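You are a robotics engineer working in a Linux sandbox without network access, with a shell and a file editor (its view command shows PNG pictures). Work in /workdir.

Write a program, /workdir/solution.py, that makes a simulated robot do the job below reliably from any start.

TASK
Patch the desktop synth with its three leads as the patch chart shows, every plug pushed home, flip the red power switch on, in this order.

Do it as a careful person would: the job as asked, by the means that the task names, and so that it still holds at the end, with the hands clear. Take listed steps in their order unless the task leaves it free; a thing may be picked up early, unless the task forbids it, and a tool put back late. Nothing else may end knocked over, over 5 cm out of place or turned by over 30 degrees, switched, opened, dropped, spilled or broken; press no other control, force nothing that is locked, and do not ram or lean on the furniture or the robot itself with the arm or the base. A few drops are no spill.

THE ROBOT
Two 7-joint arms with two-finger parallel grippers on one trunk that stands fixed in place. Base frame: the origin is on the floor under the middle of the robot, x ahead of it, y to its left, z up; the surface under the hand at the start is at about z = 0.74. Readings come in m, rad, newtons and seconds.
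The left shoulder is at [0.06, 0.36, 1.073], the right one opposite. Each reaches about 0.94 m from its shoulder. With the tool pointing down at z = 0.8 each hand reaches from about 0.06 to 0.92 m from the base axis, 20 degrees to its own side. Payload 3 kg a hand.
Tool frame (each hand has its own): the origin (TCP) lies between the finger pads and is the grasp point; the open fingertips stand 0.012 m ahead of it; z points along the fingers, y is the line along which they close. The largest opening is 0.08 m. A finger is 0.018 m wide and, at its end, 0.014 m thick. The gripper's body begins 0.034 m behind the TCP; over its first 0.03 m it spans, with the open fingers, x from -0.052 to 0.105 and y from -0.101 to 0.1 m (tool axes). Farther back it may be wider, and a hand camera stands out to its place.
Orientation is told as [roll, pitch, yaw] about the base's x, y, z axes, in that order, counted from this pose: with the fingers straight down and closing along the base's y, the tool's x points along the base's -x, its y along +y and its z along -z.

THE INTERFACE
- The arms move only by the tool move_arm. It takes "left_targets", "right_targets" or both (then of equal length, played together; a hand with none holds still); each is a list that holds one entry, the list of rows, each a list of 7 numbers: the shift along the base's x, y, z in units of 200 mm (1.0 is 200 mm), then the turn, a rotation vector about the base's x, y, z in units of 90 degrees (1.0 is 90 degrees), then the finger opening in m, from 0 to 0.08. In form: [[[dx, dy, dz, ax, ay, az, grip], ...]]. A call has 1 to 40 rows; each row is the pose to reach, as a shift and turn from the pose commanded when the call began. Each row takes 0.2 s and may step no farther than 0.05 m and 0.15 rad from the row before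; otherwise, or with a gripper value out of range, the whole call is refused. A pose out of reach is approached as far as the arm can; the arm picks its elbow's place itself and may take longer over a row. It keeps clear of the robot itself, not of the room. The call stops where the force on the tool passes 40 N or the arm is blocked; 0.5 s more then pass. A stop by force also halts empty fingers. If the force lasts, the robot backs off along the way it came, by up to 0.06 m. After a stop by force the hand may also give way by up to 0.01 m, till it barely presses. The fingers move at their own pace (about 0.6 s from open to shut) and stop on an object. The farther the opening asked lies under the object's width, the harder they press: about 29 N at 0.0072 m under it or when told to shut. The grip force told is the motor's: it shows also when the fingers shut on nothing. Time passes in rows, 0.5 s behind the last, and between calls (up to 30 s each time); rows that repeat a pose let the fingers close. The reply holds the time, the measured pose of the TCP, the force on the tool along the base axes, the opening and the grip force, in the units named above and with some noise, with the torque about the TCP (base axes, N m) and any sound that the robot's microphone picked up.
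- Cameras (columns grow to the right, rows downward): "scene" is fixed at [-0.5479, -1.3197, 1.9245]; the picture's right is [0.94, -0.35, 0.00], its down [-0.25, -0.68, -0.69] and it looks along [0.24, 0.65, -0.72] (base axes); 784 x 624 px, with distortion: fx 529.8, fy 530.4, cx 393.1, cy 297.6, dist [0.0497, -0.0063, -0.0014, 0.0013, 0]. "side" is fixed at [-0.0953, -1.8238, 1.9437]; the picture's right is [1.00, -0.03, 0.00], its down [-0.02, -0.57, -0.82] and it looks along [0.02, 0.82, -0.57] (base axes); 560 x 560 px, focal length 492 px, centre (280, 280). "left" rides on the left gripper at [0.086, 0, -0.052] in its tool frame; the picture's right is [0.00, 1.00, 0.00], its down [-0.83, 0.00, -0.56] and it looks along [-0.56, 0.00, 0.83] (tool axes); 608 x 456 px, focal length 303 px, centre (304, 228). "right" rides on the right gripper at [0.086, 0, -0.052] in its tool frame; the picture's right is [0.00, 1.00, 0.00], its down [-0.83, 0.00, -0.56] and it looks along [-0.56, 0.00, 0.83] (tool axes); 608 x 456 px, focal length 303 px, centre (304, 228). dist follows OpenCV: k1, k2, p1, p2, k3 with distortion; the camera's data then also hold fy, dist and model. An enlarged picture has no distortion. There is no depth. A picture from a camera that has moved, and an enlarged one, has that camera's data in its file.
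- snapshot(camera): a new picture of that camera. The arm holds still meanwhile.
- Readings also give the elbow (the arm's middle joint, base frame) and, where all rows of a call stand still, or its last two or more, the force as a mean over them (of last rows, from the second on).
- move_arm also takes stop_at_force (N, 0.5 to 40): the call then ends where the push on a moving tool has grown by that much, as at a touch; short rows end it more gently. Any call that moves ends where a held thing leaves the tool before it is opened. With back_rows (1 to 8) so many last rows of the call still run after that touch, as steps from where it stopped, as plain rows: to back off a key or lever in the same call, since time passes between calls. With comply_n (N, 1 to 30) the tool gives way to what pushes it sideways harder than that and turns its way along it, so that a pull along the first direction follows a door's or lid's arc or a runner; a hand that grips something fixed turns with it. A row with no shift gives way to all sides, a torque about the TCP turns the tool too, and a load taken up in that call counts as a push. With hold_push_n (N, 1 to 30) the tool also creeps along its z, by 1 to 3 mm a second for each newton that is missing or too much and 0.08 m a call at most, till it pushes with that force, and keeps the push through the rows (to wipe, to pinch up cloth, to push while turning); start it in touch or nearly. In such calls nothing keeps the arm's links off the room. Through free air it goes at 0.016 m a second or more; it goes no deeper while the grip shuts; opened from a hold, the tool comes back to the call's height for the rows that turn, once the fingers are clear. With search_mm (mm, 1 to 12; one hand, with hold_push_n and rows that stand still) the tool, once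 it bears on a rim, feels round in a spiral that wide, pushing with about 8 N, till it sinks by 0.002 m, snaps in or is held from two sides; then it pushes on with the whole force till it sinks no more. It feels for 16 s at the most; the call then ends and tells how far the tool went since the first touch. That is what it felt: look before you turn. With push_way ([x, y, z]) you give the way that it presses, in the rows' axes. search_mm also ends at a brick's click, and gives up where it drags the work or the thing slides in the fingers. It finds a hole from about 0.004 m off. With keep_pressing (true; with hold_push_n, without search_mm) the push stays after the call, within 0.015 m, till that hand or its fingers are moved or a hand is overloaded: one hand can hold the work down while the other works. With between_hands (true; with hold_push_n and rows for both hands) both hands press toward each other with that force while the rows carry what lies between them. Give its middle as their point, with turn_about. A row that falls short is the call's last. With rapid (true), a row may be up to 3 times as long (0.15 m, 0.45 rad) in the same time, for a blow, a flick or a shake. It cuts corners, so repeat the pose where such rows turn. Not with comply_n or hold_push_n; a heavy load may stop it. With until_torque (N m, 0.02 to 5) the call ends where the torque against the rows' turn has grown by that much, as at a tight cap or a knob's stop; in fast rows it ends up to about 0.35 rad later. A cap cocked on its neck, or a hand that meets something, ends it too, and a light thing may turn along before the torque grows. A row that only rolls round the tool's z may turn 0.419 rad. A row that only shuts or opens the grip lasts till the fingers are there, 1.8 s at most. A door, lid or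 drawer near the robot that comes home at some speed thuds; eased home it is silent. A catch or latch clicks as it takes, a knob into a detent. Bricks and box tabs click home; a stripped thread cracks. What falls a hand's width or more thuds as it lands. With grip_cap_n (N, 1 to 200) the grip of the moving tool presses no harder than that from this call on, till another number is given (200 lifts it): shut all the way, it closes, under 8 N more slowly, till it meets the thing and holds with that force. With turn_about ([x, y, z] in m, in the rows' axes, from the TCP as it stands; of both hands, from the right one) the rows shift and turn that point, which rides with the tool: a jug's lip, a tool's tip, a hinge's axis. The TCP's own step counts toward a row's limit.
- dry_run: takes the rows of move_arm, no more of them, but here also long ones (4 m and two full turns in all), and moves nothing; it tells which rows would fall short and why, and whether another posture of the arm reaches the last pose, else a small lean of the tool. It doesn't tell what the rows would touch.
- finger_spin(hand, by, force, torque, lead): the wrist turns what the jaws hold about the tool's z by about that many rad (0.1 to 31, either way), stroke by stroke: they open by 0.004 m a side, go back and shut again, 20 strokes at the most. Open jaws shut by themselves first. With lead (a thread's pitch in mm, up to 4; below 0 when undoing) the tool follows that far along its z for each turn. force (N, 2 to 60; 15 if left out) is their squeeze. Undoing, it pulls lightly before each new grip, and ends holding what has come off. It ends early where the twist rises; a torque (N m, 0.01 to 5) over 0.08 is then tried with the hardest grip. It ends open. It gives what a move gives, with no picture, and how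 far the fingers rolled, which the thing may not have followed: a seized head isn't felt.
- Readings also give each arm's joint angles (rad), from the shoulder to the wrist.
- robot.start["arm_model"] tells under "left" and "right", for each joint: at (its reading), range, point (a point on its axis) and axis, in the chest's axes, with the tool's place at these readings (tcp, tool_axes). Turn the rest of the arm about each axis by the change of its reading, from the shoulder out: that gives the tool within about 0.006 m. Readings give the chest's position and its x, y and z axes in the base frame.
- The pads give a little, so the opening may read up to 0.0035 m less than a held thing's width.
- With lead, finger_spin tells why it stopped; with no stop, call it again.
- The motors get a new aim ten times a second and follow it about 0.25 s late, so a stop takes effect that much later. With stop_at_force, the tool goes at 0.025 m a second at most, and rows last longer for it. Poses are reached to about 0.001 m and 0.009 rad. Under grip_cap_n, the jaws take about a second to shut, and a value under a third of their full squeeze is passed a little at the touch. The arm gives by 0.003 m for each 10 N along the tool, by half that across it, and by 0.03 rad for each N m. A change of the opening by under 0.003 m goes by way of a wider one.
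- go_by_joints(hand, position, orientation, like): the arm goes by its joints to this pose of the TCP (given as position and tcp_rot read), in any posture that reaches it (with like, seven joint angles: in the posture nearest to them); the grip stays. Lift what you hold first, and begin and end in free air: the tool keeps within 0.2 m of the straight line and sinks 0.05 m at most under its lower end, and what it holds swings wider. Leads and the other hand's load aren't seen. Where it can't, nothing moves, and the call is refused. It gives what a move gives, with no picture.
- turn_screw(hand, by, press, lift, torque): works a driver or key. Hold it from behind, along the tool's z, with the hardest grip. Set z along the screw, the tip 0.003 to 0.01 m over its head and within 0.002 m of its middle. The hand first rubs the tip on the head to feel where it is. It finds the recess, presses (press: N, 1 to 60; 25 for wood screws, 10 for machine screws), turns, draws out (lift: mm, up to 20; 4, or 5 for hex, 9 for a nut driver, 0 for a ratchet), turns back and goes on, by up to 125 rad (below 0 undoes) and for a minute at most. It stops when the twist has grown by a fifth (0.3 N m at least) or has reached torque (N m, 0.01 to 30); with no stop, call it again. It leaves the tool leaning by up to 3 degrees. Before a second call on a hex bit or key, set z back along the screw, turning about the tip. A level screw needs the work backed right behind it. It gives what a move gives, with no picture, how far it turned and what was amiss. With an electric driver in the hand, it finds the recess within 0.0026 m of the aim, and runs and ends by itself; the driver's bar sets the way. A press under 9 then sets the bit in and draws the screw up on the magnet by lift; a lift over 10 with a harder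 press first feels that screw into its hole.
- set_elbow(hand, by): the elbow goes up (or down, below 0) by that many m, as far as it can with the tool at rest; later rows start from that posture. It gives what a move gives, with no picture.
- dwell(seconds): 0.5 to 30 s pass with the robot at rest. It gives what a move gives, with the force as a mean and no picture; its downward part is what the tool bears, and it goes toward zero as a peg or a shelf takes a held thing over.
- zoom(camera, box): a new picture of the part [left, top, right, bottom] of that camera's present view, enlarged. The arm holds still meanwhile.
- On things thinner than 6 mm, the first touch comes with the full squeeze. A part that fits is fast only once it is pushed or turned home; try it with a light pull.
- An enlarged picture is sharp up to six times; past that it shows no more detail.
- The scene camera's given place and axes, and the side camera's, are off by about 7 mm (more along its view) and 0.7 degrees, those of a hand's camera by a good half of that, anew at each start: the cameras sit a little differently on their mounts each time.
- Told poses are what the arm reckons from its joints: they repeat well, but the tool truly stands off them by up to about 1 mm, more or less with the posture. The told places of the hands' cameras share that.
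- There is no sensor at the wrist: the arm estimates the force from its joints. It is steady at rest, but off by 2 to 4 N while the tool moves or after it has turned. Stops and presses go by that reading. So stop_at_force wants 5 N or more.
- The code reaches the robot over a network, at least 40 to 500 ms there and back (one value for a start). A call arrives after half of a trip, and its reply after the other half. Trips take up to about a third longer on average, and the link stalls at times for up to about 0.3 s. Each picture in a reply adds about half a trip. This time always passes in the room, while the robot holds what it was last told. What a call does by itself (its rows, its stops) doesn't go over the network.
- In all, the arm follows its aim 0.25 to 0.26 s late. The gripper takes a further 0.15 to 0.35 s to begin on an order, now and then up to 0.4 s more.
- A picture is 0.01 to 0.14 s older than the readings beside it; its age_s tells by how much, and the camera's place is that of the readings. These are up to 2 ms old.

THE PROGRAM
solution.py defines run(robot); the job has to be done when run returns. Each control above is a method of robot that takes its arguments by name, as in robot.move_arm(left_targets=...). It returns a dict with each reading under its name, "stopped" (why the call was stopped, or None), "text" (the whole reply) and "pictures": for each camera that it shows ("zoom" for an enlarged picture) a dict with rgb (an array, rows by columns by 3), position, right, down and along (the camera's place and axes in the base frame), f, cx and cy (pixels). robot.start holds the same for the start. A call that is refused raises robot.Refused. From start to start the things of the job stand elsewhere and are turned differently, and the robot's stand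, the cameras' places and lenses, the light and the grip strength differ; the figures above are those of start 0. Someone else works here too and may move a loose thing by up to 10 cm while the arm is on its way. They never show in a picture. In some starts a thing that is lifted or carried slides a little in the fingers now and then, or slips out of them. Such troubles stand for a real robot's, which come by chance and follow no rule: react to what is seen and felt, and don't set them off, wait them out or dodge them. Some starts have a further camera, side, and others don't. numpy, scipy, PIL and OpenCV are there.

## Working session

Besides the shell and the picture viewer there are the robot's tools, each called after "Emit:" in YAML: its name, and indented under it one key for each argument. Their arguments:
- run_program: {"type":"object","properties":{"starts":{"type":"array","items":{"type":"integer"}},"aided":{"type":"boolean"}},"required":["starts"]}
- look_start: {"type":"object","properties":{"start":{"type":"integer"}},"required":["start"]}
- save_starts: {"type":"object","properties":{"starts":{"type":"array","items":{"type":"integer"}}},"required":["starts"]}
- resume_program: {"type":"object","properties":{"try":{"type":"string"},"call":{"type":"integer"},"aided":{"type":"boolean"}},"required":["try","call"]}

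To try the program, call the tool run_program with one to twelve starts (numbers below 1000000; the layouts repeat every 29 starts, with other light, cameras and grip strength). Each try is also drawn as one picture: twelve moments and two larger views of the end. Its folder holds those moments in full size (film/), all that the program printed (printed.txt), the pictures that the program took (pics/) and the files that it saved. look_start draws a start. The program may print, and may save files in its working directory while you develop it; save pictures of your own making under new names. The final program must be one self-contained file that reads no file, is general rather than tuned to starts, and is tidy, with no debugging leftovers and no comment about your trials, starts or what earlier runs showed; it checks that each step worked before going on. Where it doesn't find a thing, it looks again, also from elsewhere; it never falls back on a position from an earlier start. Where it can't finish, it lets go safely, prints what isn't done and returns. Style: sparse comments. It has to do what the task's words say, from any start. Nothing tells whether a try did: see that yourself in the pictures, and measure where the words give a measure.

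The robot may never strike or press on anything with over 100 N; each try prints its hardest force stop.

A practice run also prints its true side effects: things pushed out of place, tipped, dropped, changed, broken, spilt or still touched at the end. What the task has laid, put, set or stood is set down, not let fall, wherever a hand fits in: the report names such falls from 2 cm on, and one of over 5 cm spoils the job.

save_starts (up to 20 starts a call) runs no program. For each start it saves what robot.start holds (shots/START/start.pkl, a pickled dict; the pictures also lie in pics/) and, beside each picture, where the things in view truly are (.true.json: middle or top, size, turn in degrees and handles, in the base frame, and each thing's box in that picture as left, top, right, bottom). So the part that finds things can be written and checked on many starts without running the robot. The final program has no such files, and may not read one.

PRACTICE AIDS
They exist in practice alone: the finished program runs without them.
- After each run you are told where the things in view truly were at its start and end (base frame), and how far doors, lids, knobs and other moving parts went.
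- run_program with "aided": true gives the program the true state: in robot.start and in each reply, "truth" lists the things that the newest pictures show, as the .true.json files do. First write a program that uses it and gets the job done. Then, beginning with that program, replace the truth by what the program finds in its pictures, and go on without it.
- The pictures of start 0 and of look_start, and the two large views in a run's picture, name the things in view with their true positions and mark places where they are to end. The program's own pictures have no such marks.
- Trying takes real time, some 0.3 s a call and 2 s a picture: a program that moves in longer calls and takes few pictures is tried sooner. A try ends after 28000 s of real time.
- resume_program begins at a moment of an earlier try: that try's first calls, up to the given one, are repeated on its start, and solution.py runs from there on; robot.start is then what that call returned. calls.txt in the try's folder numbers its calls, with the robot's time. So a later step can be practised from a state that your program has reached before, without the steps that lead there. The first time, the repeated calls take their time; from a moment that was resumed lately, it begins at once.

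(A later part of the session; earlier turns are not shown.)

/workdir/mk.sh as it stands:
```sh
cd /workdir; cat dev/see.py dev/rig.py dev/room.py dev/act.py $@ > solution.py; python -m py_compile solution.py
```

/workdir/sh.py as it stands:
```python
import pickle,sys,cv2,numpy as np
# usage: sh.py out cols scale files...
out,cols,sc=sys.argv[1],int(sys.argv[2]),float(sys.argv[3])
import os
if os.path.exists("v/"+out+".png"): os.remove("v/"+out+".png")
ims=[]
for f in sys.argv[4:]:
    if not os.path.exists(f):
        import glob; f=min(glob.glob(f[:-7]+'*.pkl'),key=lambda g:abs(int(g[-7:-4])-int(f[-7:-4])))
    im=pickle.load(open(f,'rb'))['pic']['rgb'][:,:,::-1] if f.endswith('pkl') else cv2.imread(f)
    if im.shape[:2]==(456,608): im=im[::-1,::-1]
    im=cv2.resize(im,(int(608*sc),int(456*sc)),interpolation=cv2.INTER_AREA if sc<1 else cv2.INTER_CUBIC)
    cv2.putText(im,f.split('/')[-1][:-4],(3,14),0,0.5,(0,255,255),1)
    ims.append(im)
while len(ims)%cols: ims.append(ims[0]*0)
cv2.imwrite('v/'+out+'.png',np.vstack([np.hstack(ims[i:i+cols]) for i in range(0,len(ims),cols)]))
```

Emit:
run_program:
  starts: [701,745,812,873,937,1000,1066,1113,25,26,27,28]

```text
start 701: the program ran to its end; ended at 669 s after 285 calls; force stops 0; side effects: none; picture: runs/037_start701/film.png
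truly, at the start (base frame, m): yellow synth lead middle [0.603, -0.209, 0.746]; yellow synth plug middle [0.721, -0.228, 0.747], turned -110.0 degrees; yellow synth plug middle [0.706, -0.268, 0.747], turned -109.0 degrees; green synth lead middle [0.534, -0.169, 0.743]; green synth plug middle [0.472, -0.068, 0.747], turned 21.0 degrees; green synth plug middle [0.511, -0.052, 0.747], turned 22.0 degrees; purple synth lead middle [0.517, 0.232, 0.743]; purple synth plug middle [0.636, 0.233, 0.747], turned -100.0 degrees; purple synth plug middle [0.629, 0.192, 0.747], turned -100.0 degrees; red power switch middle [0.743, -0.123, 0.856], turned to -14.0 degrees (shut -14.0, open 14.0); thumb nut middle [0.606, -0.487, 0.892], turned -90.0 degrees; valve guard middle [0.606, -0.555, 0.859], turned -90.0 degrees; desktop synth tune knob middle [0.8, 0.089, 0.86], turned to -20.0 degrees (shut -140.0, open 140.0); valve middle [0.606, -0.529, 0.828], turned -90.0 degrees; desktop synth speed knob middle [0.791, 0.034, 0.86], turned to 40.0 degrees (shut -140.0, open 140.0); thumb nut middle [0.606, -0.623, 0.892], turned -90.0 degrees
truly, at the end (base frame, m): yellow synth lead middle [0.615, 0.02, 0.775]; yellow synth plug middle [0.701, -0.066, 0.814], turned -99.0 degrees; yellow synth plug middle [0.723, 0.085, 0.774], turned -98.0 degrees; green synth lead middle [0.596, -0.021, 0.775]; green synth plug middle [0.714, 0.025, 0.774], turned -98.0 degrees; green synth plug middle [0.696, -0.101, 0.814], turned -98.0 degrees; purple synth lead middle [0.603, -0.049, 0.773]; purple synth plug middle [0.691, -0.131, 0.774], turned -99.0 degrees; purple synth plug middle [0.711, -0.004, 0.814], turned -98.0 degrees; red power switch middle [0.744, -0.123, 0.856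], turned to 13.8 degrees (shut -14.0, open 14.0); thumb nut middle [0.606, -0.487, 0.892], turned -90.0 degrees; desktop synth cutoff knob middle [0.775, -0.072, 0.86], turned to 75.0 degrees (shut -140.0, open 140.0); desktop synth tune knob middle [0.8, 0.089, 0.86], turned to -20.0 degrees (shut -140.0, open 140.0); scrap tray middle [0.62, -0.375, 0.754], turned -88.0 degrees; valve guard middle [0.606, -0.555, 0.859], turned -90.0 degrees; desktop synth speed knob middle [0.791, 0.034, 0.86], turned to 40.0 degrees (shut -140.0, open 140.0)
truly, parts that move: red power switch turns from -14 (shut) to 14 (open) degrees: -14 at the start, -14 to 14 on the way, 13.8 at the end; desktop synth tune knob turns from -140 (shut) to 140 (open) degrees: -20 at the start, -20 to -20 on the way, -20 at the end; desktop synth speed knob turns from -140 (shut) to 140 (open) degrees: 40 at the start, 40 to 40 on the way, 40 at the end; desktop synth cutoff knob turns from -140 (shut) to 140 (open) degrees: 75 at the start, 75 to 75 on the way, 75 at the end; desktop synth volume knob turns from -140 (shut) to 140 (open) degrees: -60 at the start, -60 to -60 on the way, -60 at the end

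start 745: the program ran to its end; ended at 996 s after 415 calls; force stops 0; side effects: none; picture: runs/037_start745/film.png
truly, at the start (base frame, m): yellow synth lead middle [0.747, -0.309, 0.743]; yellow synth plug middle [0.865, -0.297, 0.747], turned -95.0 degrees; yellow synth plug middle [0.862, -0.339, 0.747], turned -95.0 degrees; green synth lead middle [0.661, -0.157, 0.743]; green synth plug middle [0.576, -0.074, 0.747], turned 35.0 degrees; green synth plug middle [0.611, -0.05, 0.747], turned 35.0 degrees; purple synth lead middle [0.564, 0.169, 0.743]; purple synth plug middle [0.683, 0.175, 0.747], turned -97.0 degrees; purple synth plug middle [0.677, 0.133, 0.747], turned -97.0 degrees; red power switch middle [0.728, -0.186, 0.857], turned to -14.0 degrees (shut -14.0, open 14.0); desktop synth tune knob middle [0.763, 0.031, 0.86], turned to -20.0 degrees (shut -140.0, open 140.0); desktop synth speed knob middle [0.76, -0.024, 0.86], turned to 40.0 degrees (shut -140.0, open 140.0); thumb nut middle [0.656, -0.537, 0.892], turned -90.0 degrees; desktop synth volume knob middle [0.758, -0.079, 0.86], turned to -60.0 degrees (shut -140.0, open 140.0); desktop synth cutoff knob middle [0.755, -0.131, 0.861], turned to 75.0 degrees (shut -140.0, open 140.0)
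truly, at the end (base frame, m): yellow synth lead middle [0.543, 0.021, 0.752]; yellow synth plug middle [0.536, 0.161, 0.747], turned -11.0 degrees; yellow synth plug middle [0.688, 0.019, 0.774], turned -92.0 degrees; green synth lead middle [0.568, -0.128, 0.75]; green synth plug middle [0.685, -0.04, 0.774], turned -93.0 degrees; green synth plug middle [0.659, -0.241, 0.747], turned -119.0 degrees; purple synth lead middle [0.541, -0.205, 0.75]; purple synth plug middle [0.677, -0.199, 0.774], turned -93.0 degrees; purple synth plug middle [0.545, -0.347, 0.747], turned -169.0 degrees; red power switch middle [0.728, -0.186, 0.856], turned to -14.0 degrees (shut -14.0, open 14.0); desktop synth cutoff knob middle [0.755, -0.131, 0.86], turned to 75.0 degrees (shut -140.0, open 140.0); desktop synth volume knob middle [0.757, -0.079, 0.86], turned to -60.0 degrees (shut -140.0, open 140.0); thumb nut middle [0.656, -0.537, 0.892], turned -90.0 degrees; desktop synth tune knob middle [0.763, 0.031, 0.86], turned to -20.0 degrees (shut -140.0, open 140.0); desktop synth speed knob middle [0.76, -0.024, 0.86], turned to 40.0 degrees (shut -140.0, open 140.0); desktop synth middle [0.751, -0.079, 0.797], turned -93.0 degrees
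truly, parts that move: red power switch turns from -14 (shut) to 14 (open) degrees: -14 at the start, -14 to -14 on the way, -14 at the end; desktop synth tune knob turns from -140 (shut) to 140 (open) degrees: -20 at the start, -20 to -20 on the way, -20 at the end; desktop synth speed knob turns from -140 (shut) to 140 (open) degrees: 40 at the start, 40 to 40 on the way, 40 at the end; desktop synth volume knob turns from -140 (shut) to 140 (open) degrees: -60 at the start, -60 to -60 on the way, -60 at the end; desktop synth cutoff knob turns from -140 (shut) to 140 (open) degrees: 75 at the start, 75 to 75 on the way, 75 at the end
Stopped: the hand met something
Not done: the green plug in FILTER CUTOFF, the purple plug in AMP IN, the yellow plug in FILTER IN, the power switch

start 812: the program ran to its end; ended at 633 s after 290 calls; force stops 0; side effects: none; picture: runs/037_start812/film.png
truly, at the start (base frame, m): yellow synth lead middle [0.572, -0.215, 0.743]; yellow synth plug middle [0.688, -0.187, 0.747], turned -87.0 degrees; yellow synth plug middle [0.69, -0.229, 0.747], turned -87.0 degrees; green synth lead middle [0.546, -0.068, 0.743]; green synth plug middle [0.557, 0.05, 0.747], turned -16.0 degrees; green synth plug middle [0.598, 0.039, 0.747], turned -16.0 degrees; purple synth lead middle [0.606, 0.281, 0.743]; purple synth plug middle [0.721, 0.312, 0.747], turned -85.0 degrees; purple synth plug middle [0.725, 0.27, 0.747], turned -85.0 degrees; red power switch middle [0.72, -0.063, 0.856], turned to -14.0 degrees (shut -14.0, open 14.0); desktop synth tune knob middle [0.749, 0.154, 0.86], turned to -20.0 degrees (shut -140.0, open 140.0); desktop synth speed knob middle [0.748, 0.099, 0.86], turned to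 40.0 degrees (shut -140.0, open 140.0); desktop synth volume knob middle [0.747, 0.044, 0.86], turned to -60.0 degrees (shut -140.0, open 140.0); thumb nut middle [0.656, -0.437, 0.892], turned -90.0 degrees; desktop synth cutoff knob middle [0.746, -0.008, 0.86], turned to 75.0 degrees (shut -140.0, open 140.0)
truly, at the end (base frame, m): yellow synth lead middle [0.576, 0.06, 0.78]; yellow synth plug middle [0.672, -0.012, 0.814], turned -91.0 degrees; yellow synth plug middle [0.675, 0.14, 0.774], turned -90.0 degrees; green synth lead middle [0.562, 0.019, 0.771]; green synth plug middle [0.673, 0.08, 0.774], turned -91.0 degrees; green synth plug middle [0.67, -0.047, 0.814], turned -91.0 degrees; purple synth lead middle [0.572, -0.008, 0.773]; purple synth plug middle [0.67, -0.078, 0.774], turned -92.0 degrees; purple synth plug middle [0.673, 0.05, 0.814], turned -90.0 degrees; red power switch middle [0.721, -0.063, 0.856], turned to 13.8 degrees (shut -14.0, open 14.0); thumb nut middle [0.656, -0.437, 0.892], turned -90.0 degrees; desktop synth tune knob middle [0.749, 0.154, 0.86], turned to -20.0 degrees (shut -140.0, open 140.0); desktop synth speed knob middle [0.748, 0.099, 0.86], turned to 40.0 degrees (shut -140.0, open 140.0); desktop synth volume knob middle [0.747, 0.044, 0.86], turned to -60.0 degrees (shut -140.0, open 140.0); valve guard middle [0.656, -0.505, 0.859], turned -90.0 degrees; valve middle [0.656, -0.479, 0.828], turned -90.0 degrees
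truly, parts that move: red power switch turns from -14 (shut) to 14 (open) degrees: -14 at the start, -14 to 14 on the way, 13.8 at the end; desktop synth tune knob turns from -140 (shut) to 140 (open) degrees: -20 at the start, -20 to -20 on the way, -20 at the end; desktop synth speed knob turns from -140 (shut) to 140 (open) degrees: 40 at the start, 40 to 40 on the way, 40 at the end; desktop synth volume knob turns from -140 (shut) to 140 (open) degrees: -60 at the start, -60 to -60 on the way, -60 at the end; desktop synth cutoff knob turns from -140 (shut) to 140 (open) degrees: 75 at the start, 75 to 75 on the way, 75 at the end

start 873: the program ran to its end; ended at 791 s after 356 calls; force stops 0; side effects: none; picture: runs/037_start873/film.png
truly, at the start (base frame, m): yellow synth lead middle [0.614, -0.26, 0.743]; yellow synth plug middle [0.712, -0.202, 0.747], turned -60.0 degrees; yellow synth plug middle [0.733, -0.238, 0.747], turned -60.0 degrees; green synth lead middle [0.608, -0.085, 0.743]; green synth plug middle [0.533, 0.007, 0.747], turned 29.0 degrees; green synth plug middle [0.569, 0.027, 0.747], turned 29.0 degrees; purple synth lead middle [0.791, 0.228, 0.743]; purple synth plug middle [0.883, 0.304, 0.747], turned -60.0 degrees; purple synth plug middle [0.904, 0.268, 0.747], turned -60.0 degrees; red power switch middle [0.762, -0.07, 0.856], turned to -14.0 degrees (shut -14.0, open 14.0); thumb nut middle [0.656, -0.437, 0.892], turned -90.0 degrees; desktop synth tune knob middle [0.802, 0.145, 0.861], turned to -20.0 degrees (shut -140.0, open 140.0); desktop synth cutoff knob middle [0.791, -0.016, 0.86], turned to 75.0 degrees (shut -140.0, open 140.0); valve guard middle [0.656, -0.505, 0.859],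 turned -90.0 degrees; desktop synth speed knob middle [0.798, 0.09, 0.86], turned to 40.0 degrees (shut -140.0, open 140.0); scrap tray middle [0.67, -0.325, 0.754], turned -88.0 degrees
truly, at the end (base frame, m): yellow synth lead middle [0.633, 0.052, 0.778]; yellow synth plug middle [0.728, -0.021, 0.814], turned -92.0 degrees; yellow synth plug middle [0.733, 0.131, 0.774], turned -91.0 degrees; green synth lead middle [0.617, 0.01, 0.778]; green synth plug middle [0.731, 0.072, 0.774], turned -92.0 degrees; green synth plug middle [0.725, -0.056, 0.814], turned -92.0 degrees; purple synth lead middle [0.628, -0.02, 0.774]; purple synth plug middle [0.725, -0.087, 0.774], turned -93.0 degrees; purple synth plug middle [0.73, 0.041, 0.814], turned -92.0 degrees; red power switch middle [0.777, -0.073, 0.856], turned to 14.0 degrees (shut -14.0, open 14.0); thumb nut middle [0.656, -0.437, 0.892], turned -90.0 degrees; desktop synth tune knob middle [0.808, 0.144, 0.86], turned to -20.0 degrees (shut -140.0, open 140.0); valve guard middle [0.656, -0.505, 0.859], turned -90.0 degrees; desktop synth speed knob middle [0.806, 0.089, 0.86], turned to 40.0 degrees (shut -140.0, open 140.0); valve middle [0.656, -0.479, 0.828], turned -90.0 degrees; scrap tray middle [0.67, -0.325, 0.754], turned -88.0 degrees
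truly, parts that move: red power switch turns from -14 (shut) to 14 (open) degrees: -14 at the start, -14 to 14 on the way, 14 at the end; desktop synth tune knob turns from -140 (shut) to 140 (open) degrees: -20 at the start, -20 to -20 on the way, -20 at the end; desktop synth cutoff knob turns from -140 (shut) to 140 (open) degrees: 75 at the start, 75 to 75 on the way, 75 at the end; desktop synth speed knob turns from -140 (shut) to 140 (open) degrees: 40 at the start, 40 to 40 on the way, 40 at the end; desktop synth volume knob turns from -140 (shut) to 140 (open) degrees: -60 at the start, -60 to -60 on the way, -60 at the end

start 937: the program ran to its end; ended at 867 s after 379 calls; force stops 0; side effects: none; picture: runs/037_start937/film.png
truly, at the start (base frame, m): yellow synth lead middle [0.654, -0.315, 0.743]; yellow synth plug middle [0.742, -0.272, 0.747], turned -49.0 degrees; yellow synth plug middle [0.77, -0.303, 0.747], turned -49.0 degrees; green synth lead middle [0.66, -0.159, 0.743]; green synth plug middle [0.588, -0.064, 0.747], turned 27.0 degrees; green synth plug middle [0.625, -0.045, 0.747], turned 27.0 degrees; purple synth lead middle [0.617, 0.219, 0.743]; purple synth plug middle [0.73, 0.255, 0.747], turned -83.0 degrees; purple synth plug middle [0.735, 0.213, 0.747], turned -83.0 degrees; red power switch middle [0.724, -0.122, 0.857], turned to -14.0 degrees (shut -14.0, open 14.0); thumb nut middle [0.606, -0.487, 0.892], turned -90.0 degrees; desktop synth tune knob middle [0.784, 0.089, 0.86], turned to -20.0 degrees (shut -140.0, open 140.0); desktop synth speed knob middle [0.775, 0.035, 0.86], turned to 40.0 degrees (shut -140.0, open 140.0); desktop synth volume knob middle [0.766, -0.02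, 0.86], turned to -60.0 degrees (shut -140.0, open 140.0); desktop synth cutoff knob middle [0.758, -0.071, 0.86], turned to 75.0 degrees (shut -140.0, open 140.0); valve guard middle [0.606, -0.555, 0.859], turned -90.0 degrees
truly, at the end (base frame, m): yellow synth lead middle [0.605, 0.029, 0.803]; yellow synth plug middle [0.685, -0.064, 0.814], turned -100.0 degrees; yellow synth plug middle [0.712, 0.086, 0.774], turned -99.0 degrees; green synth lead middle [0.58, -0.016, 0.775]; green synth plug middle [0.701, 0.027, 0.774], turned -100.0 degrees; green synth plug middle [0.677, -0.098, 0.814], turned -100.0 degrees; purple synth lead middle [0.586, -0.046, 0.773]; purple synth plug middle [0.672, -0.129, 0.774], turned -101.0 degrees; purple synth plug middle [0.696, -0.002, 0.814], turned -100.0 degrees; red power switch middle [0.726, -0.122, 0.856], turned to 13.8 degrees (shut -14.0, open 14.0); thumb nut middle [0.606, -0.487, 0.892], turned -90.0 degrees; desktop synth cutoff knob middle [0.759, -0.071, 0.86], turned to 75.0 degrees (shut -140.0, open 140.0); desktop synth tune knob middle [0.787, 0.088, 0.86], turned to -20.0 degrees (shut -140.0, open 140.0); scrap tray middle [0.621, -0.38, 0.754], turned -91.0 degrees; desktop synth speed knob middle [0.778, 0.034, 0.86], turned to 40.0 degrees (shut -140.0, open 140.0); desktop synth volume knob middle [0.768, -0.02, 0.86], turned to -60.0 degrees (shut -140.0, open 140.0)
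truly, parts that move: red power switch turns from -14 (shut) to 14 (open) degrees: -14 at the start, -14 to 13.8 on the way, 13.8 at the end; desktop synth tune knob turns from -140 (shut) to 140 (open) degrees: -20 at the start, -20 to -20 on the way, -20 at the end; desktop synth speed knob turns from -140 (shut) to 140 (open) degrees: 40 at the start, 40 to 40 on the way, 40 at the end; desktop synth volume knob turns from -140 (shut) to 140 (open) degrees: -60 at the start, -60 to -60 on the way, -60 at the end; desktop synth cutoff knob turns from -140 (shut) to 140 (open) degrees: 75 at the start, 75 to 75 on the way, 75 at the end

start 1000: the program ran to its end; ended at 640 s after 274 calls; force stops 0; side effects: none; picture: runs/037_start1000/film.png
truly, at the start (base frame, m): yellow synth lead middle [0.556, -0.191, 0.743]; yellow synth plug middle [0.674, -0.206, 0.747], turned -108.0 degrees; yellow synth plug middle [0.661, -0.246, 0.747], turned -108.0 degrees; green synth lead middle [0.615, -0.138, 0.747]; green synth plug middle [0.584, -0.029, 0.747], turned 15.0 degrees; green synth plug middle [0.624, -0.019, 0.747], turned 15.0 degrees; purple synth lead middle [0.505, 0.145, 0.743]; purple synth plug middle [0.621, 0.174, 0.747], turned -86.0 degrees; purple synth plug middle [0.624, 0.132, 0.747], turned -86.0 degrees; red power switch middle [0.753, -0.112, 0.856], turned to -14.0 degrees (shut -14.0, open 14.0); desktop synth tune knob middle [0.793, 0.104, 0.86], turned to -20.0 degrees (shut -140.0, open 140.0); desktop synth speed knob middle [0.789, 0.049, 0.86], turned to 40.0 degrees (shut -140.0, open 140.0); desktop synth volume knob middle [0.785, -0.006, 0.86], turned to -60.0 degrees (shut -140.0, open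 140.0); desktop synth cutoff knob middle [0.782, -0.058, 0.86], turned to 75.0 degrees (shut -140.0, open 140.0); desktop synth middle [0.779, -0.005, 0.797], turned -94.0 degrees; thumb nut middle [0.606, -0.487, 0.892], turned -90.0 degrees
truly, at the end (base frame, m): yellow synth lead middle [0.613, 0.022, 0.776]; yellow synth plug middle [0.707, -0.058, 0.814], turned -94.0 degrees; yellow synth plug middle [0.718, 0.094, 0.774], turned -93.0 degrees; green synth lead middle [0.601, -0.016, 0.776]; green synth plug middle [0.714, 0.034, 0.774], turned -94.0 degrees; green synth plug middle [0.705, -0.093, 0.814], turned -94.0 degrees; purple synth lead middle [0.609, -0.049, 0.774]; purple synth plug middle [0.703, -0.124, 0.774], turned -94.0 degrees; purple synth plug middle [0.711, 0.004, 0.814], turned -93.0 degrees; red power switch middle [0.754, -0.112, 0.856], turned to 13.9 degrees (shut -14.0, open 14.0); thumb nut middle [0.606, -0.487, 0.892], turned -90.0 degrees; desktop synth tune knob middle [0.793, 0.104, 0.86], turned to -20.0 degrees (shut -140.0, open 140.0); desktop synth cutoff knob middle [0.782, -0.058, 0.86], turned to 75.0 degrees (shut -140.0, open 140.0); desktop synth speed knob middle [0.789, 0.049, 0.86], turned to 40.0 degrees (shut -140.0, open 140.0); scrap tray middle [0.62, -0.375, 0.754], turned -88.0 degrees; valve guard middle [0.606, -0.555, 0.859], turned -90.0 degrees
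truly, parts that move: red power switch turns from -14 (shut) to 14 (open) degrees: -14 at the start, -14 to 14 on the way, 13.9 at the end; desktop synth tune knob turns from -140 (shut) to 140 (open) degrees: -20 at the start, -20 to -20 on the way, -20 at the end; desktop synth speed knob turns from -140 (shut) to 140 (open) degrees: 40 at the start, 40 to 40 on the way, 40 at the end; desktop synth volume knob turns from -140 (shut) to 140 (open) degrees: -60 at the start, -60 to -60 on the way, -60 at the end; desktop synth cutoff knob turns from -140 (shut) to 140 (open) degrees: 75 at the start, 75 to 75 on the way, 75 at the end

start 1066: the program ran to its end; ended at 681 s after 299 calls; force stops 0; side effects: none; picture: runs/037_start1066/film.png
truly, at the start (base frame, m): yellow synth lead middle [0.695, -0.334, 0.743]; yellow synth plug middle [0.806, -0.293, 0.747], turned -80.0 degrees; yellow synth plug middle [0.814, -0.334, 0.747], turned -80.0 degrees; green synth lead middle [0.621, -0.168, 0.743]; green synth plug middle [0.599, -0.051, 0.747], turned 0.0 degrees; green synth plug middle [0.641, -0.051, 0.747], turned 1.0 degrees; purple synth lead middle [0.659, 0.254, 0.743]; purple synth plug middle [0.763, 0.197, 0.747], turned -129.0 degrees; purple synth plug middle [0.737, 0.164, 0.747], turned -129.0 degrees; red power switch middle [0.791, -0.16, 0.856], turned to -14.0 degrees (shut -14.0, open 14.0); desktop synth tune knob middle [0.824, 0.056, 0.86], turned to -20.0 degrees (shut -140.0, open 140.0); desktop synth speed knob middle [0.822, 0.001, 0.86], turned to 40.0 degrees (shut -140.0, open 140.0); desktop synth volume knob middle [0.82, -0.053, 0.86], turned to -60.0 degrees (shut -140.0, open 140.0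); thumb nut middle [0.706, -0.537, 0.892], turned -90.0 degrees; desktop synth cutoff knob middle [0.817, -0.105, 0.86], turned to 75.0 degrees (shut -140.0, open 140.0)
truly, at the end (base frame, m): yellow synth lead middle [0.649, -0.033, 0.775]; yellow synth plug middle [0.743, -0.108, 0.814], turned -93.0 degrees; yellow synth plug middle [0.749, 0.044, 0.774], turned -92.0 degrees; green synth lead middle [0.634, -0.075, 0.774]; green synth plug middle [0.747, -0.016, 0.774], turned -92.0 degrees; green synth plug middle [0.741, -0.143, 0.814], turned -92.0 degrees; purple synth lead middle [0.644, -0.102, 0.773]; purple synth plug middle [0.741, -0.174, 0.774], turned -93.0 degrees; purple synth plug middle [0.746, -0.046, 0.814], turned -92.0 degrees; red power switch middle [0.792, -0.16, 0.856], turned to 14.0 degrees (shut -14.0, open 14.0); desktop synth cutoff knob middle [0.818, -0.105, 0.86], turned to 75.0 degrees (shut -140.0, open 140.0); desktop synth volume knob middle [0.82, -0.053, 0.86], turned to -60.0 degrees (shut -140.0, open 140.0); desktop synth tune knob middle [0.824, 0.056, 0.86], turned to -20.0 degrees (shut -140.0, open 140.0); thumb nut middle [0.706, -0.537, 0.892], turned -90.0 degrees; desktop synth speed knob middle [0.822, 0.001, 0.86], turned to 40.0 degrees (shut -140.0, open 140.0)
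truly, parts that move: red power switch turns from -14 (shut) to 14 (open) degrees: -14 at the start, -14 to 14 on the way, 14 at the end; desktop synth tune knob turns from -140 (shut) to 140 (open) degrees: -20 at the start, -20 to -20 on the way, -20 at the end; desktop synth speed knob turns from -140 (shut) to 140 (open) degrees: 40 at the start, 40 to 40 on the way, 40 at the end; desktop synth volume knob turns from -140 (shut) to 140 (open) degrees: -60 at the start, -60 to -60 on the way, -60 at the end; desktop synth cutoff knob turns from -140 (shut) to 140 (open) degrees: 75 at the start, 75 to 75 on the way, 75 at the end

start 1113: the program ran to its end; ended at 716 s after 331 calls; force stops 1, the hardest at 40 N; side effects: none; picture: runs/037_start1113/film.png
truly, at the start (base frame, m): yellow synth lead middle [0.567, -0.229, 0.743]; yellow synth plug middle [0.686, -0.227, 0.747], turned -99.0 degrees; yellow synth plug middle [0.679, -0.269, 0.747], turned -99.0 degrees; green synth lead middle [0.477, -0.017, 0.743]; green synth plug middle [0.526, 0.091, 0.747], turned -35.0 degrees; green synth plug middle [0.561, 0.068, 0.747], turned -35.0 degrees; purple synth lead middle [0.52, 0.211, 0.743]; purple synth plug middle [0.633, 0.25, 0.747], turned -81.0 degrees; purple synth plug middle [0.639, 0.209, 0.747], turned -81.0 degrees; red power switch middle [0.696, -0.123, 0.856], turned to -14.0 degrees (shut -14.0, open 14.0); thumb nut middle [0.606, -0.487, 0.892], turned -90.0 degrees; valve guard middle [0.606, -0.555, 0.859], turned -90.0 degrees; desktop synth tune knob middle [0.738, 0.092, 0.86], turned to -20.0 degrees (shut -140.0, open 140.0); desktop synth cutoff knob middle [0.725, -0.07, 0.86], turned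 to 75.0 degrees (shut -140.0, open 140.0); valve middle [0.606, -0.529, 0.828], turned -90.0 degrees; scrap tray middle [0.62, -0.375, 0.754], turned -88.0 degrees
truly, at the end (base frame, m): yellow synth lead middle [0.56, 0.008, 0.776]; yellow synth plug middle [0.654, -0.071, 0.814], turned -94.0 degrees; yellow synth plug middle [0.663, 0.081, 0.774], turned -93.0 degrees; green synth lead middle [0.546, -0.034, 0.774]; green synth plug middle [0.659, 0.021, 0.774], turned -93.0 degrees; green synth plug middle [0.652, -0.106, 0.814], turned -94.0 degrees; purple synth lead middle [0.556, -0.062, 0.773]; purple synth plug middle [0.65, -0.137, 0.774], turned -94.0 degrees; purple synth plug middle [0.658, -0.009, 0.814], turned -93.0 degrees; red power switch middle [0.702, -0.125, 0.856], turned to 14.0 degrees (shut -14.0, open 14.0); thumb nut middle [0.606, -0.487, 0.892], turned -90.0 degrees; desktop synth tune knob middle [0.739, 0.092, 0.86], turned to -20.0 degrees (shut -140.0, open 140.0); desktop synth cutoff knob middle [0.729, -0.07, 0.86], turned to 75.0 degrees (shut -140.0, open 140.0); desktop synth speed knob middle [0.735, 0.037, 0.86], turned to 40.0 degrees (shut -140.0, open 140.0); desktop synth volume knob middle [0.732, -0.018, 0.86], turned to -60.0 degrees (shut -140.0, open 140.0); scrap tray middle [0.62, -0.375, 0.754], turned -88.0 degrees
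truly, parts that move: red power switch turns from -14 (shut) to 14 (open) degrees: -14 at the start, -14 to 14 on the way, 14 at the end; desktop synth tune knob turns from -140 (shut) to 140 (open) degrees: -20 at the start, -20 to -20 on the way, -20 at the end; desktop synth cutoff knob turns from -140 (shut) to 140 (open) degrees: 75 at the start, 75 to 75 on the way, 75 at the end; desktop synth speed knob turns from -140 (shut) to 140 (open) degrees: 40 at the start, 40 to 40 on the way, 40 at the end; desktop synth volume knob turns from -140 (shut) to 140 (open) degrees: -60 at the start, -60 to -60 on the way, -60 at the end

start 25: the program ran to its end; ended at 656 s after 301 calls; force stops 0; side effects: none; picture: runs/037_start25/film.png
truly, at the start (base frame, m): yellow synth lead middle [0.661, -0.347, 0.743]; yellow synth plug middle [0.775, -0.312, 0.747], turned -83.0 degrees; yellow synth plug middle [0.78, -0.354, 0.747], turned -83.0 degrees; green synth lead middle [0.554, -0.183, 0.743]; green synth plug middle [0.599, -0.073, 0.747], turned -33.0 degrees; green synth plug middle [0.635, -0.095, 0.747], turned -33.0 degrees; purple synth lead middle [0.741, 0.228, 0.743]; purple synth plug middle [0.854, 0.19, 0.747], turned -119.0 degrees; purple synth plug middle [0.833, 0.153, 0.747], turned -119.0 degrees; red power switch middle [0.74, -0.179, 0.856], turned to -14.0 degrees (shut -14.0, open 14.0); desktop synth tune knob middle [0.814, 0.028, 0.86], turned to -20.0 degrees (shut -140.0, open 140.0); desktop synth speed knob middle [0.802, -0.026, 0.86], turned to 40.0 degrees (shut -140.0, open 140.0); thumb nut middle [0.656, -0.537, 0.892], turned -90.0 degrees; desktop synth volume knob middle [0.789, -0.079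, 0.86], turned to -60.0 degrees (shut -140.0, open 140.0)
truly, at the end (base frame, m): yellow synth lead middle [0.626, -0.026, 0.775]; yellow synth plug middle [0.704, -0.118, 0.814], turned -104.0 degrees; yellow synth plug middle [0.739, 0.03, 0.774], turned -103.0 degrees; green synth lead middle [0.602, -0.064, 0.774]; green synth plug middle [0.724, -0.028, 0.774], turned -103.0 degrees; green synth plug middle [0.696, -0.152, 0.814], turned -104.0 degrees; purple synth lead middle [0.607, -0.093, 0.773]; purple synth plug middle [0.688, -0.182, 0.774], turned -104.0 degrees; purple synth plug middle [0.718, -0.057, 0.814], turned -103.0 degrees; red power switch middle [0.742, -0.179, 0.856], turned to 14.0 degrees (shut -14.0, open 14.0); desktop synth cutoff knob middle [0.777, -0.13, 0.86], turned to 75.0 degrees (shut -140.0, open 140.0); desktop synth volume knob middle [0.789, -0.079, 0.86], turned to -60.0 degrees (shut -140.0, open 140.0); thumb nut middle [0.656, -0.537, 0.892], turned -90.0 degrees; desktop synth speed knob middle [0.802, -0.026, 0.86], turned to 40.0 degrees (shut -140.0, open 140.0); desktop synth tune knob middle [0.815, 0.028, 0.86], turned to -20.0 degrees (shut -140.0, open 140.0); desktop synth middle [0.783, -0.078, 0.797], turned -103.0 degrees
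truly, parts that move: red power switch turns from -14 (shut) to 14 (open) degrees: -14 at the start, -14 to 14 on the way, 14 at the end; desktop synth tune knob turns from -140 (shut) to 140 (open) degrees: -20 at the start, -20 to -20 on the way, -20 at the end; desktop synth speed knob turns from -140 (shut) to 140 (open) degrees: 40 at the start, 40 to 40 on the way, 40 at the end; desktop synth volume knob turns from -140 (shut) to 140 (open) degrees: -60 at the start, -60 to -60 on the way, -60 at the end; desktop synth cutoff knob turns from -140 (shut) to 140 (open) degrees: 75 at the start, 75 to 75 on the way, 75 at the end

start 26: the program ran to its end; ended at 704 s after 304 calls; force stops 0; side effects: none; picture: runs/037_start26/film.png
truly, at the start (base frame, m): yellow synth lead middle [0.563, -0.304, 0.743]; yellow synth plug middle [0.665, -0.244, 0.747], turned -67.0 degrees; yellow synth plug middle [0.681, -0.283, 0.747], turned -67.0 degrees; green synth lead middle [0.447, -0.126, 0.743]; green synth plug middle [0.499, -0.02, 0.747], turned -37.0 degrees; green synth plug middle [0.533, -0.045, 0.747], turned -36.0 degrees; purple synth lead middle [0.581, 0.245, 0.743]; purple synth plug middle [0.693, 0.204, 0.747], turned -120.0 degrees; purple synth plug middle [0.672, 0.168, 0.747], turned -120.0 degrees; red power switch middle [0.715, -0.144, 0.856], turned to -14.0 degrees (shut -14.0, open 14.0); thumb nut middle [0.606, -0.487, 0.892], turned -90.0 degrees; desktop synth tune knob middle [0.702, 0.075, 0.86], turned to -20.0 degrees (shut -140.0, open 140.0); valve guard middle [0.606, -0.555, 0.859], turned -90.0 degrees; desktop synth speed knob middle [0.711, 0.021, 0.86], turned to 40.0 degrees (shut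 -140.0, open 140.0); valve middle [0.606, -0.529, 0.828], turned -90.0 degrees; thumb nut middle [0.606, -0.623, 0.892], turned -90.0 degrees
truly, at the end (base frame, m): yellow synth lead middle [0.55, -0.05, 0.776]; yellow synth plug middle [0.658, -0.103, 0.814], turned -80.0 degrees; yellow synth plug middle [0.63, 0.047, 0.774], turned -79.0 degrees; green synth lead middle [0.543, -0.093, 0.775]; green synth plug middle [0.642, -0.012, 0.774], turned -80.0 degrees; green synth plug middle [0.662, -0.138, 0.814], turned -80.0 degrees; purple synth lead middle [0.559, -0.118, 0.773]; purple synth plug middle [0.669, -0.168, 0.774], turned -81.0 degrees; purple synth plug middle [0.646, -0.041, 0.814], turned -80.0 degrees; red power switch middle [0.716, -0.144, 0.856], turned to 13.9 degrees (shut -14.0, open 14.0); thumb nut middle [0.606, -0.487, 0.892], turned -90.0 degrees; desktop synth tune knob middle [0.702, 0.075, 0.86], turned to -20.0 degrees (shut -140.0, open 140.0); desktop synth cutoff knob middle [0.729, -0.085, 0.86], turned to 75.0 degrees (shut -140.0, open 140.0); desktop synth volume knob middle [0.721, -0.033, 0.86], turned to -60.0 degrees (shut -140.0, open 140.0); desktop synth speed knob middle [0.711, 0.021, 0.86], turned to 40.0 degrees (shut -140.0, open 140.0); scrap tray middle [0.623, -0.378, 0.754], turned -87.0 degrees
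truly, parts that move: red power switch turns from -14 (shut) to 14 (open) degrees: -14 at the start, -14 to 13.9 on the way, 13.9 at the end; desktop synth tune knob turns from -140 (shut) to 140 (open) degrees: -20 at the start, -20 to -20 on the way, -20 at the end; desktop synth speed knob turns from -140 (shut) to 140 (open) degrees: 40 at the start, 40 to 40 on the way, 40 at the end; desktop synth cutoff knob turns from -140 (shut) to 140 (open) degrees: 75 at the start, 75 to 75 on the way, 75 at the end; desktop synth volume knob turns from -140 (shut) to 140 (open) degrees: -60 at the start, -60 to -60 on the way, -60 at the end

start 27: the program ran to its end; ended at 728 s after 311 calls; force stops 0; side effects: none; picture: runs/037_start27/film.png
truly, at the start (base frame, m): yellow synth lead middle [0.731, -0.238, 0.743]; yellow synth plug middle [0.845, -0.204, 0.747], turned -84.0 degrees; yellow synth plug middle [0.85, -0.246, 0.747], turned -84.0 degrees; green synth lead middle [0.623, -0.145, 0.743]; green synth plug middle [0.581, -0.033, 0.747], turned 10.0 degrees; green synth plug middle [0.623, -0.026, 0.747], turned 11.0 degrees; purple synth lead middle [0.765, 0.312, 0.743]; purple synth plug middle [0.882, 0.292, 0.747], turned -110.0 degrees; purple synth plug middle [0.867, 0.252, 0.747], turned -110.0 degrees; red power switch middle [0.769, -0.085, 0.856], turned to -14.0 degrees (shut -14.0, open 14.0); thumb nut middle [0.656, -0.437, 0.892], turned -90.0 degrees; desktop synth tune knob middle [0.832, 0.125, 0.86], turned to -20.0 degrees (shut -140.0, open 140.0); desktop synth speed knob middle [0.822, 0.071, 0.86], turned to 40.0 degrees (shut -140.0, open 140.0); valve guard middle [0.656, -0.505, 0.859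], turned -90.0 degrees; desktop synth volume knob middle [0.812, 0.017, 0.86], turned to -60.0 degrees (shut -140.0, open 140.0); valve middle [0.656, -0.479, 0.828], turned -90.0 degrees
truly, at the end (base frame, m): yellow synth lead middle [0.646, 0.061, 0.776]; yellow synth plug middle [0.729, -0.027, 0.814], turned -101.0 degrees; yellow synth plug middle [0.756, 0.123, 0.774], turned -100.0 degrees; green synth lead middle [0.624, 0.022, 0.775]; green synth plug middle [0.744, 0.065, 0.774], turned -100.0 degrees; green synth plug middle [0.721, -0.061, 0.814], turned -100.0 degrees; purple synth lead middle [0.631, -0.007, 0.774]; purple synth plug middle [0.717, -0.092, 0.774], turned -101.0 degrees; purple synth plug middle [0.74, 0.035, 0.814], turned -100.0 degrees; red power switch middle [0.77, -0.085, 0.856], turned to 13.8 degrees (shut -14.0, open 14.0); thumb nut middle [0.656, -0.437, 0.892], turned -90.0 degrees; valve guard middle [0.656, -0.505, 0.859], turned -90.0 degrees; desktop synth tune knob middle [0.832, 0.125, 0.86], turned to -20.0 degrees (shut -140.0, open 140.0); valve middle [0.656, -0.479, 0.828], turned -90.0 degrees; scrap tray middle [0.67, -0.325, 0.754], turned -88.0 degrees; desktop synth speed knob middle [0.822, 0.071, 0.86], turned to 40.0 degrees (shut -140.0, open 140.0)
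truly, parts that move: red power switch turns from -14 (shut) to 14 (open) degrees: -14 at the start, -14 to 14 on the way, 13.8 at the end; desktop synth tune knob turns from -140 (shut) to 140 (open) degrees: -20 at the start, -20 to -20 on the way, -20 at the end; desktop synth speed knob turns from -140 (shut) to 140 (open) degrees: 40 at the start, 40 to 40 on the way, 40 at the end; desktop synth volume knob turns from -140 (shut) to 140 (open) degrees: -60 at the start, -60 to -60 on the way, -60 at the end; desktop synth cutoff knob turns from -140 (shut) to 140 (open) degrees: 75 at the start, 75 to 75 on the way, 75 at the end

start 28: the program ran to its end; ended at 951 s after 378 calls; force stops 0; side effects: none; picture: runs/037_start28/film.png
truly, at the start (base frame, m): yellow synth lead middle [0.628, -0.101, 0.743]; yellow synth plug middle [0.745, -0.121, 0.747], turned -110.0 degrees; yellow synth plug middle [0.731, -0.16, 0.747], turned -110.0 degrees; green synth lead middle [0.526, 0.047, 0.743]; green synth plug middle [0.563, 0.16, 0.747], turned -28.0 degrees; green synth plug middle [0.6, 0.14, 0.747], turned -28.0 degrees; purple synth lead middle [0.489, 0.222, 0.743]; purple synth plug middle [0.581, 0.296, 0.747], turned -62.0 degrees; purple synth plug middle [0.601, 0.259, 0.747], turned -61.0 degrees; red power switch middle [0.706, -0.009, 0.856], turned to -14.0 degrees (shut -14.0, open 14.0); thumb nut middle [0.606, -0.387, 0.892], turned -90.0 degrees; desktop synth tune knob middle [0.75, 0.205, 0.86], turned to -20.0 degrees (shut -140.0, open 140.0); desktop synth speed knob middle [0.745, 0.151, 0.86], turned to 40.0 degrees (shut -140.0, open 140.0); desktop synth volume knob middle [0.74, 0.096, 0.86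], turned to -60.0 degrees (shut -140.0, open 140.0); valve guard middle [0.606, -0.455, 0.859], turned -90.0 degrees; desktop synth cutoff knob middle [0.735, 0.044, 0.86], turned to 75.0 degrees (shut -140.0, open 140.0)
truly, at the end (base frame, m): yellow synth lead middle [0.58, 0.124, 0.8]; yellow synth plug middle [0.675, 0.197, 0.774], turned 85.0 degrees; yellow synth plug middle [0.66, 0.045, 0.814], turned 85.0 degrees; green synth lead middle [0.552, 0.082, 0.779]; green synth plug middle [0.669, 0.137, 0.774], turned -95.0 degrees; green synth plug middle [0.658, 0.01, 0.814], turned -95.0 degrees; purple synth lead middle [0.56, 0.056, 0.777]; purple synth plug middle [0.655, -0.02, 0.774], turned -96.0 degrees; purple synth plug middle [0.667, 0.107, 0.814], turned -95.0 degrees; red power switch middle [0.707, -0.01, 0.856], turned to 14.0 degrees (shut -14.0, open 14.0); thumb nut middle [0.606, -0.387, 0.892], turned -90.0 degrees; valve guard middle [0.606, -0.455, 0.859], turned -90.0 degrees; valve middle [0.606, -0.429, 0.828], turned -90.0 degrees; desktop synth tune knob middle [0.75, 0.205, 0.86], turned to -20.0 degrees (shut -140.0, open 140.0); desktop synth speed knob middle [0.745, 0.151, 0.86], turned to 40.0 degrees (shut -140.0, open 140.0); desktop synth volume knob middle [0.74, 0.096, 0.86], turned to -60.0 degrees (shut -140.0, open 140.0)
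truly, parts that move: red power switch turns from -14 (shut) to 14 (open) degrees: -14 at the start, -14 to 14 on the way, 14 at the end; desktop synth tune knob turns from -140 (shut) to 140 (open) degrees: -20 at the start, -20 to -20 on the way, -20 at the end; desktop synth speed knob turns from -140 (shut) to 140 (open) degrees: 40 at the start, 40 to 40 on the way, 40 at the end; desktop synth volume knob turns from -140 (shut) to 140 (open) degrees: -60 at the start, -60 to -60 on the way, -60 at the end; desktop synth cutoff knob turns from -140 (shut) to 140 (open) degrees: 75 at the start, 75 to 75 on the way, 75 at the end
```

```bash
cd /workdir && cp solution.py dev/final_037.py; ls runs/037_start745/pics/*.png | tail -50 | xargs -n1 basename | tr '\n' ' '; tail -130 runs/037_start745/calls.txt | cut -c1-140 | head -40
```

```text
269_right.png 274_right.png 275_left.png 276_zoom.png 279_left.png 292_left.png 293_right.png 294_zoom.png 297_zoom.png 313_right.png 316_right.png 317_left.png 318_zoom.png 321_left.png 336_left.png 337_right.png 338_zoom.png 339_zoom.png 340_zoom.png 345_zoom.png 355_left.png 356_right.png 357_zoom.png 358_zoom.png 359_zoom.png 362_zoom.png 376_left.png 377_right.png 378_zoom.png 384_zoom.png 393_left.png 394_right.png 395_zoom.png 398_zoom.png 408_left.png 409_right.png 410_zoom.png 413_zoom.png 425_left.png 426_right.png 427_zoom.png 432_zoom.png 440_left.png 441_right.png 442_zoom.png 446_zoom.png 455_left.png 456_right.png 457_zoom.png 460_zoom.png 286 699.1 s move_arm
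287 700.6 s move_arm
288 704.3 s move_arm
289 704.5 s snapshot
290 704.8 s snapshot
291 705.4 s zoom
292 706.0 s zoom
293 706.6 s zoom
294 709.0 s go_by_joints
295 710.9 s go_by_joints
296 713.6 s move_arm
297 718.7 s move_arm
298 718.8 s zoom
299 721.3 s move_arm
300 722.9 s move_arm
301 726.1 s move_arm
302 728.1 s move_arm
303 729.4 s move_arm
304 730.6 s move_arm
305 738.9 s move_arm
306 742.0 s move_arm
307 742.2 s snapshot
308 742.5 s snapshot
309 743.1 s zoom
310 743.7 s zoom
311 744.3 s zoom
312 748.7 s move_arm
313 754.6 s move_arm
314 754.8 s zoom
315 757.0 s move_arm
316 758.6 s move_arm
317 761.5 s move_arm
318 767.2 s move_arm
319 768.1 s move_arm
320 770.3 s move_arm
321 771.5 s move_arm
322 772.8 s move_arm
323 781.3 s move_arm
324 785.9 s move_arm
325 789.2 s go_by_joints
```

```bash
cd /workdir && P=runs/037_start745/pics; python sh.py a 3 0.8 $P/337_right.png $P/340_zoom.png $P/345_zoom.png $P/359_zoom.png $P/362_zoom.png $P/378_zoom.png $P/384_zoom.png $P/398_zoom.png $P/460_zoom.png; sh mk.sh dev/hook.py; cat dev/resume.py
```

```text
# ---- resume hook: RUN, START, UPTO, FIRST are set before
def run(robot):
    global SPY
    import glob,types
    st=_pk.load(open(f'/workdir/shots/{START%29}/start.pkl','rb'))
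    SPY=_Spy(robot); SPY.start={**st,**{k:v for k,v in robot.start.items() if k!='pictures'}}; SPY.last=SPY.start; SPY.n=UPTO
    def study(J):
        J.chart=dict(yellow=('OSC OUT','FILTER IN'),green=('LFO OUT','FILTER CUTOFF'),purple=('FILTER OUT','AMP IN'))
        for f in sorted(glob.glob(f'/workdir/runs/{RUN}/p[0-9]*.pkl')):
            if int(f[-7:-4])>UPTO: break
            d=_pk.load(open(f,'rb')); J.arms.mount[d['hand']]=d['mount']
            if d['synth']: J.synth=Pose(*d['synth']); J.plugged=d['plugged']
        J.snapped=set(J.plugged); J.gaps=dict.fromkeys(J.plugged,0)
        FIRST(J)
    Job.study_chart=study; Job.calibrate=lambda s,h:None
    try: _run(SPY)
    except Exception: log('#',_tb.format_exc()); raise
```

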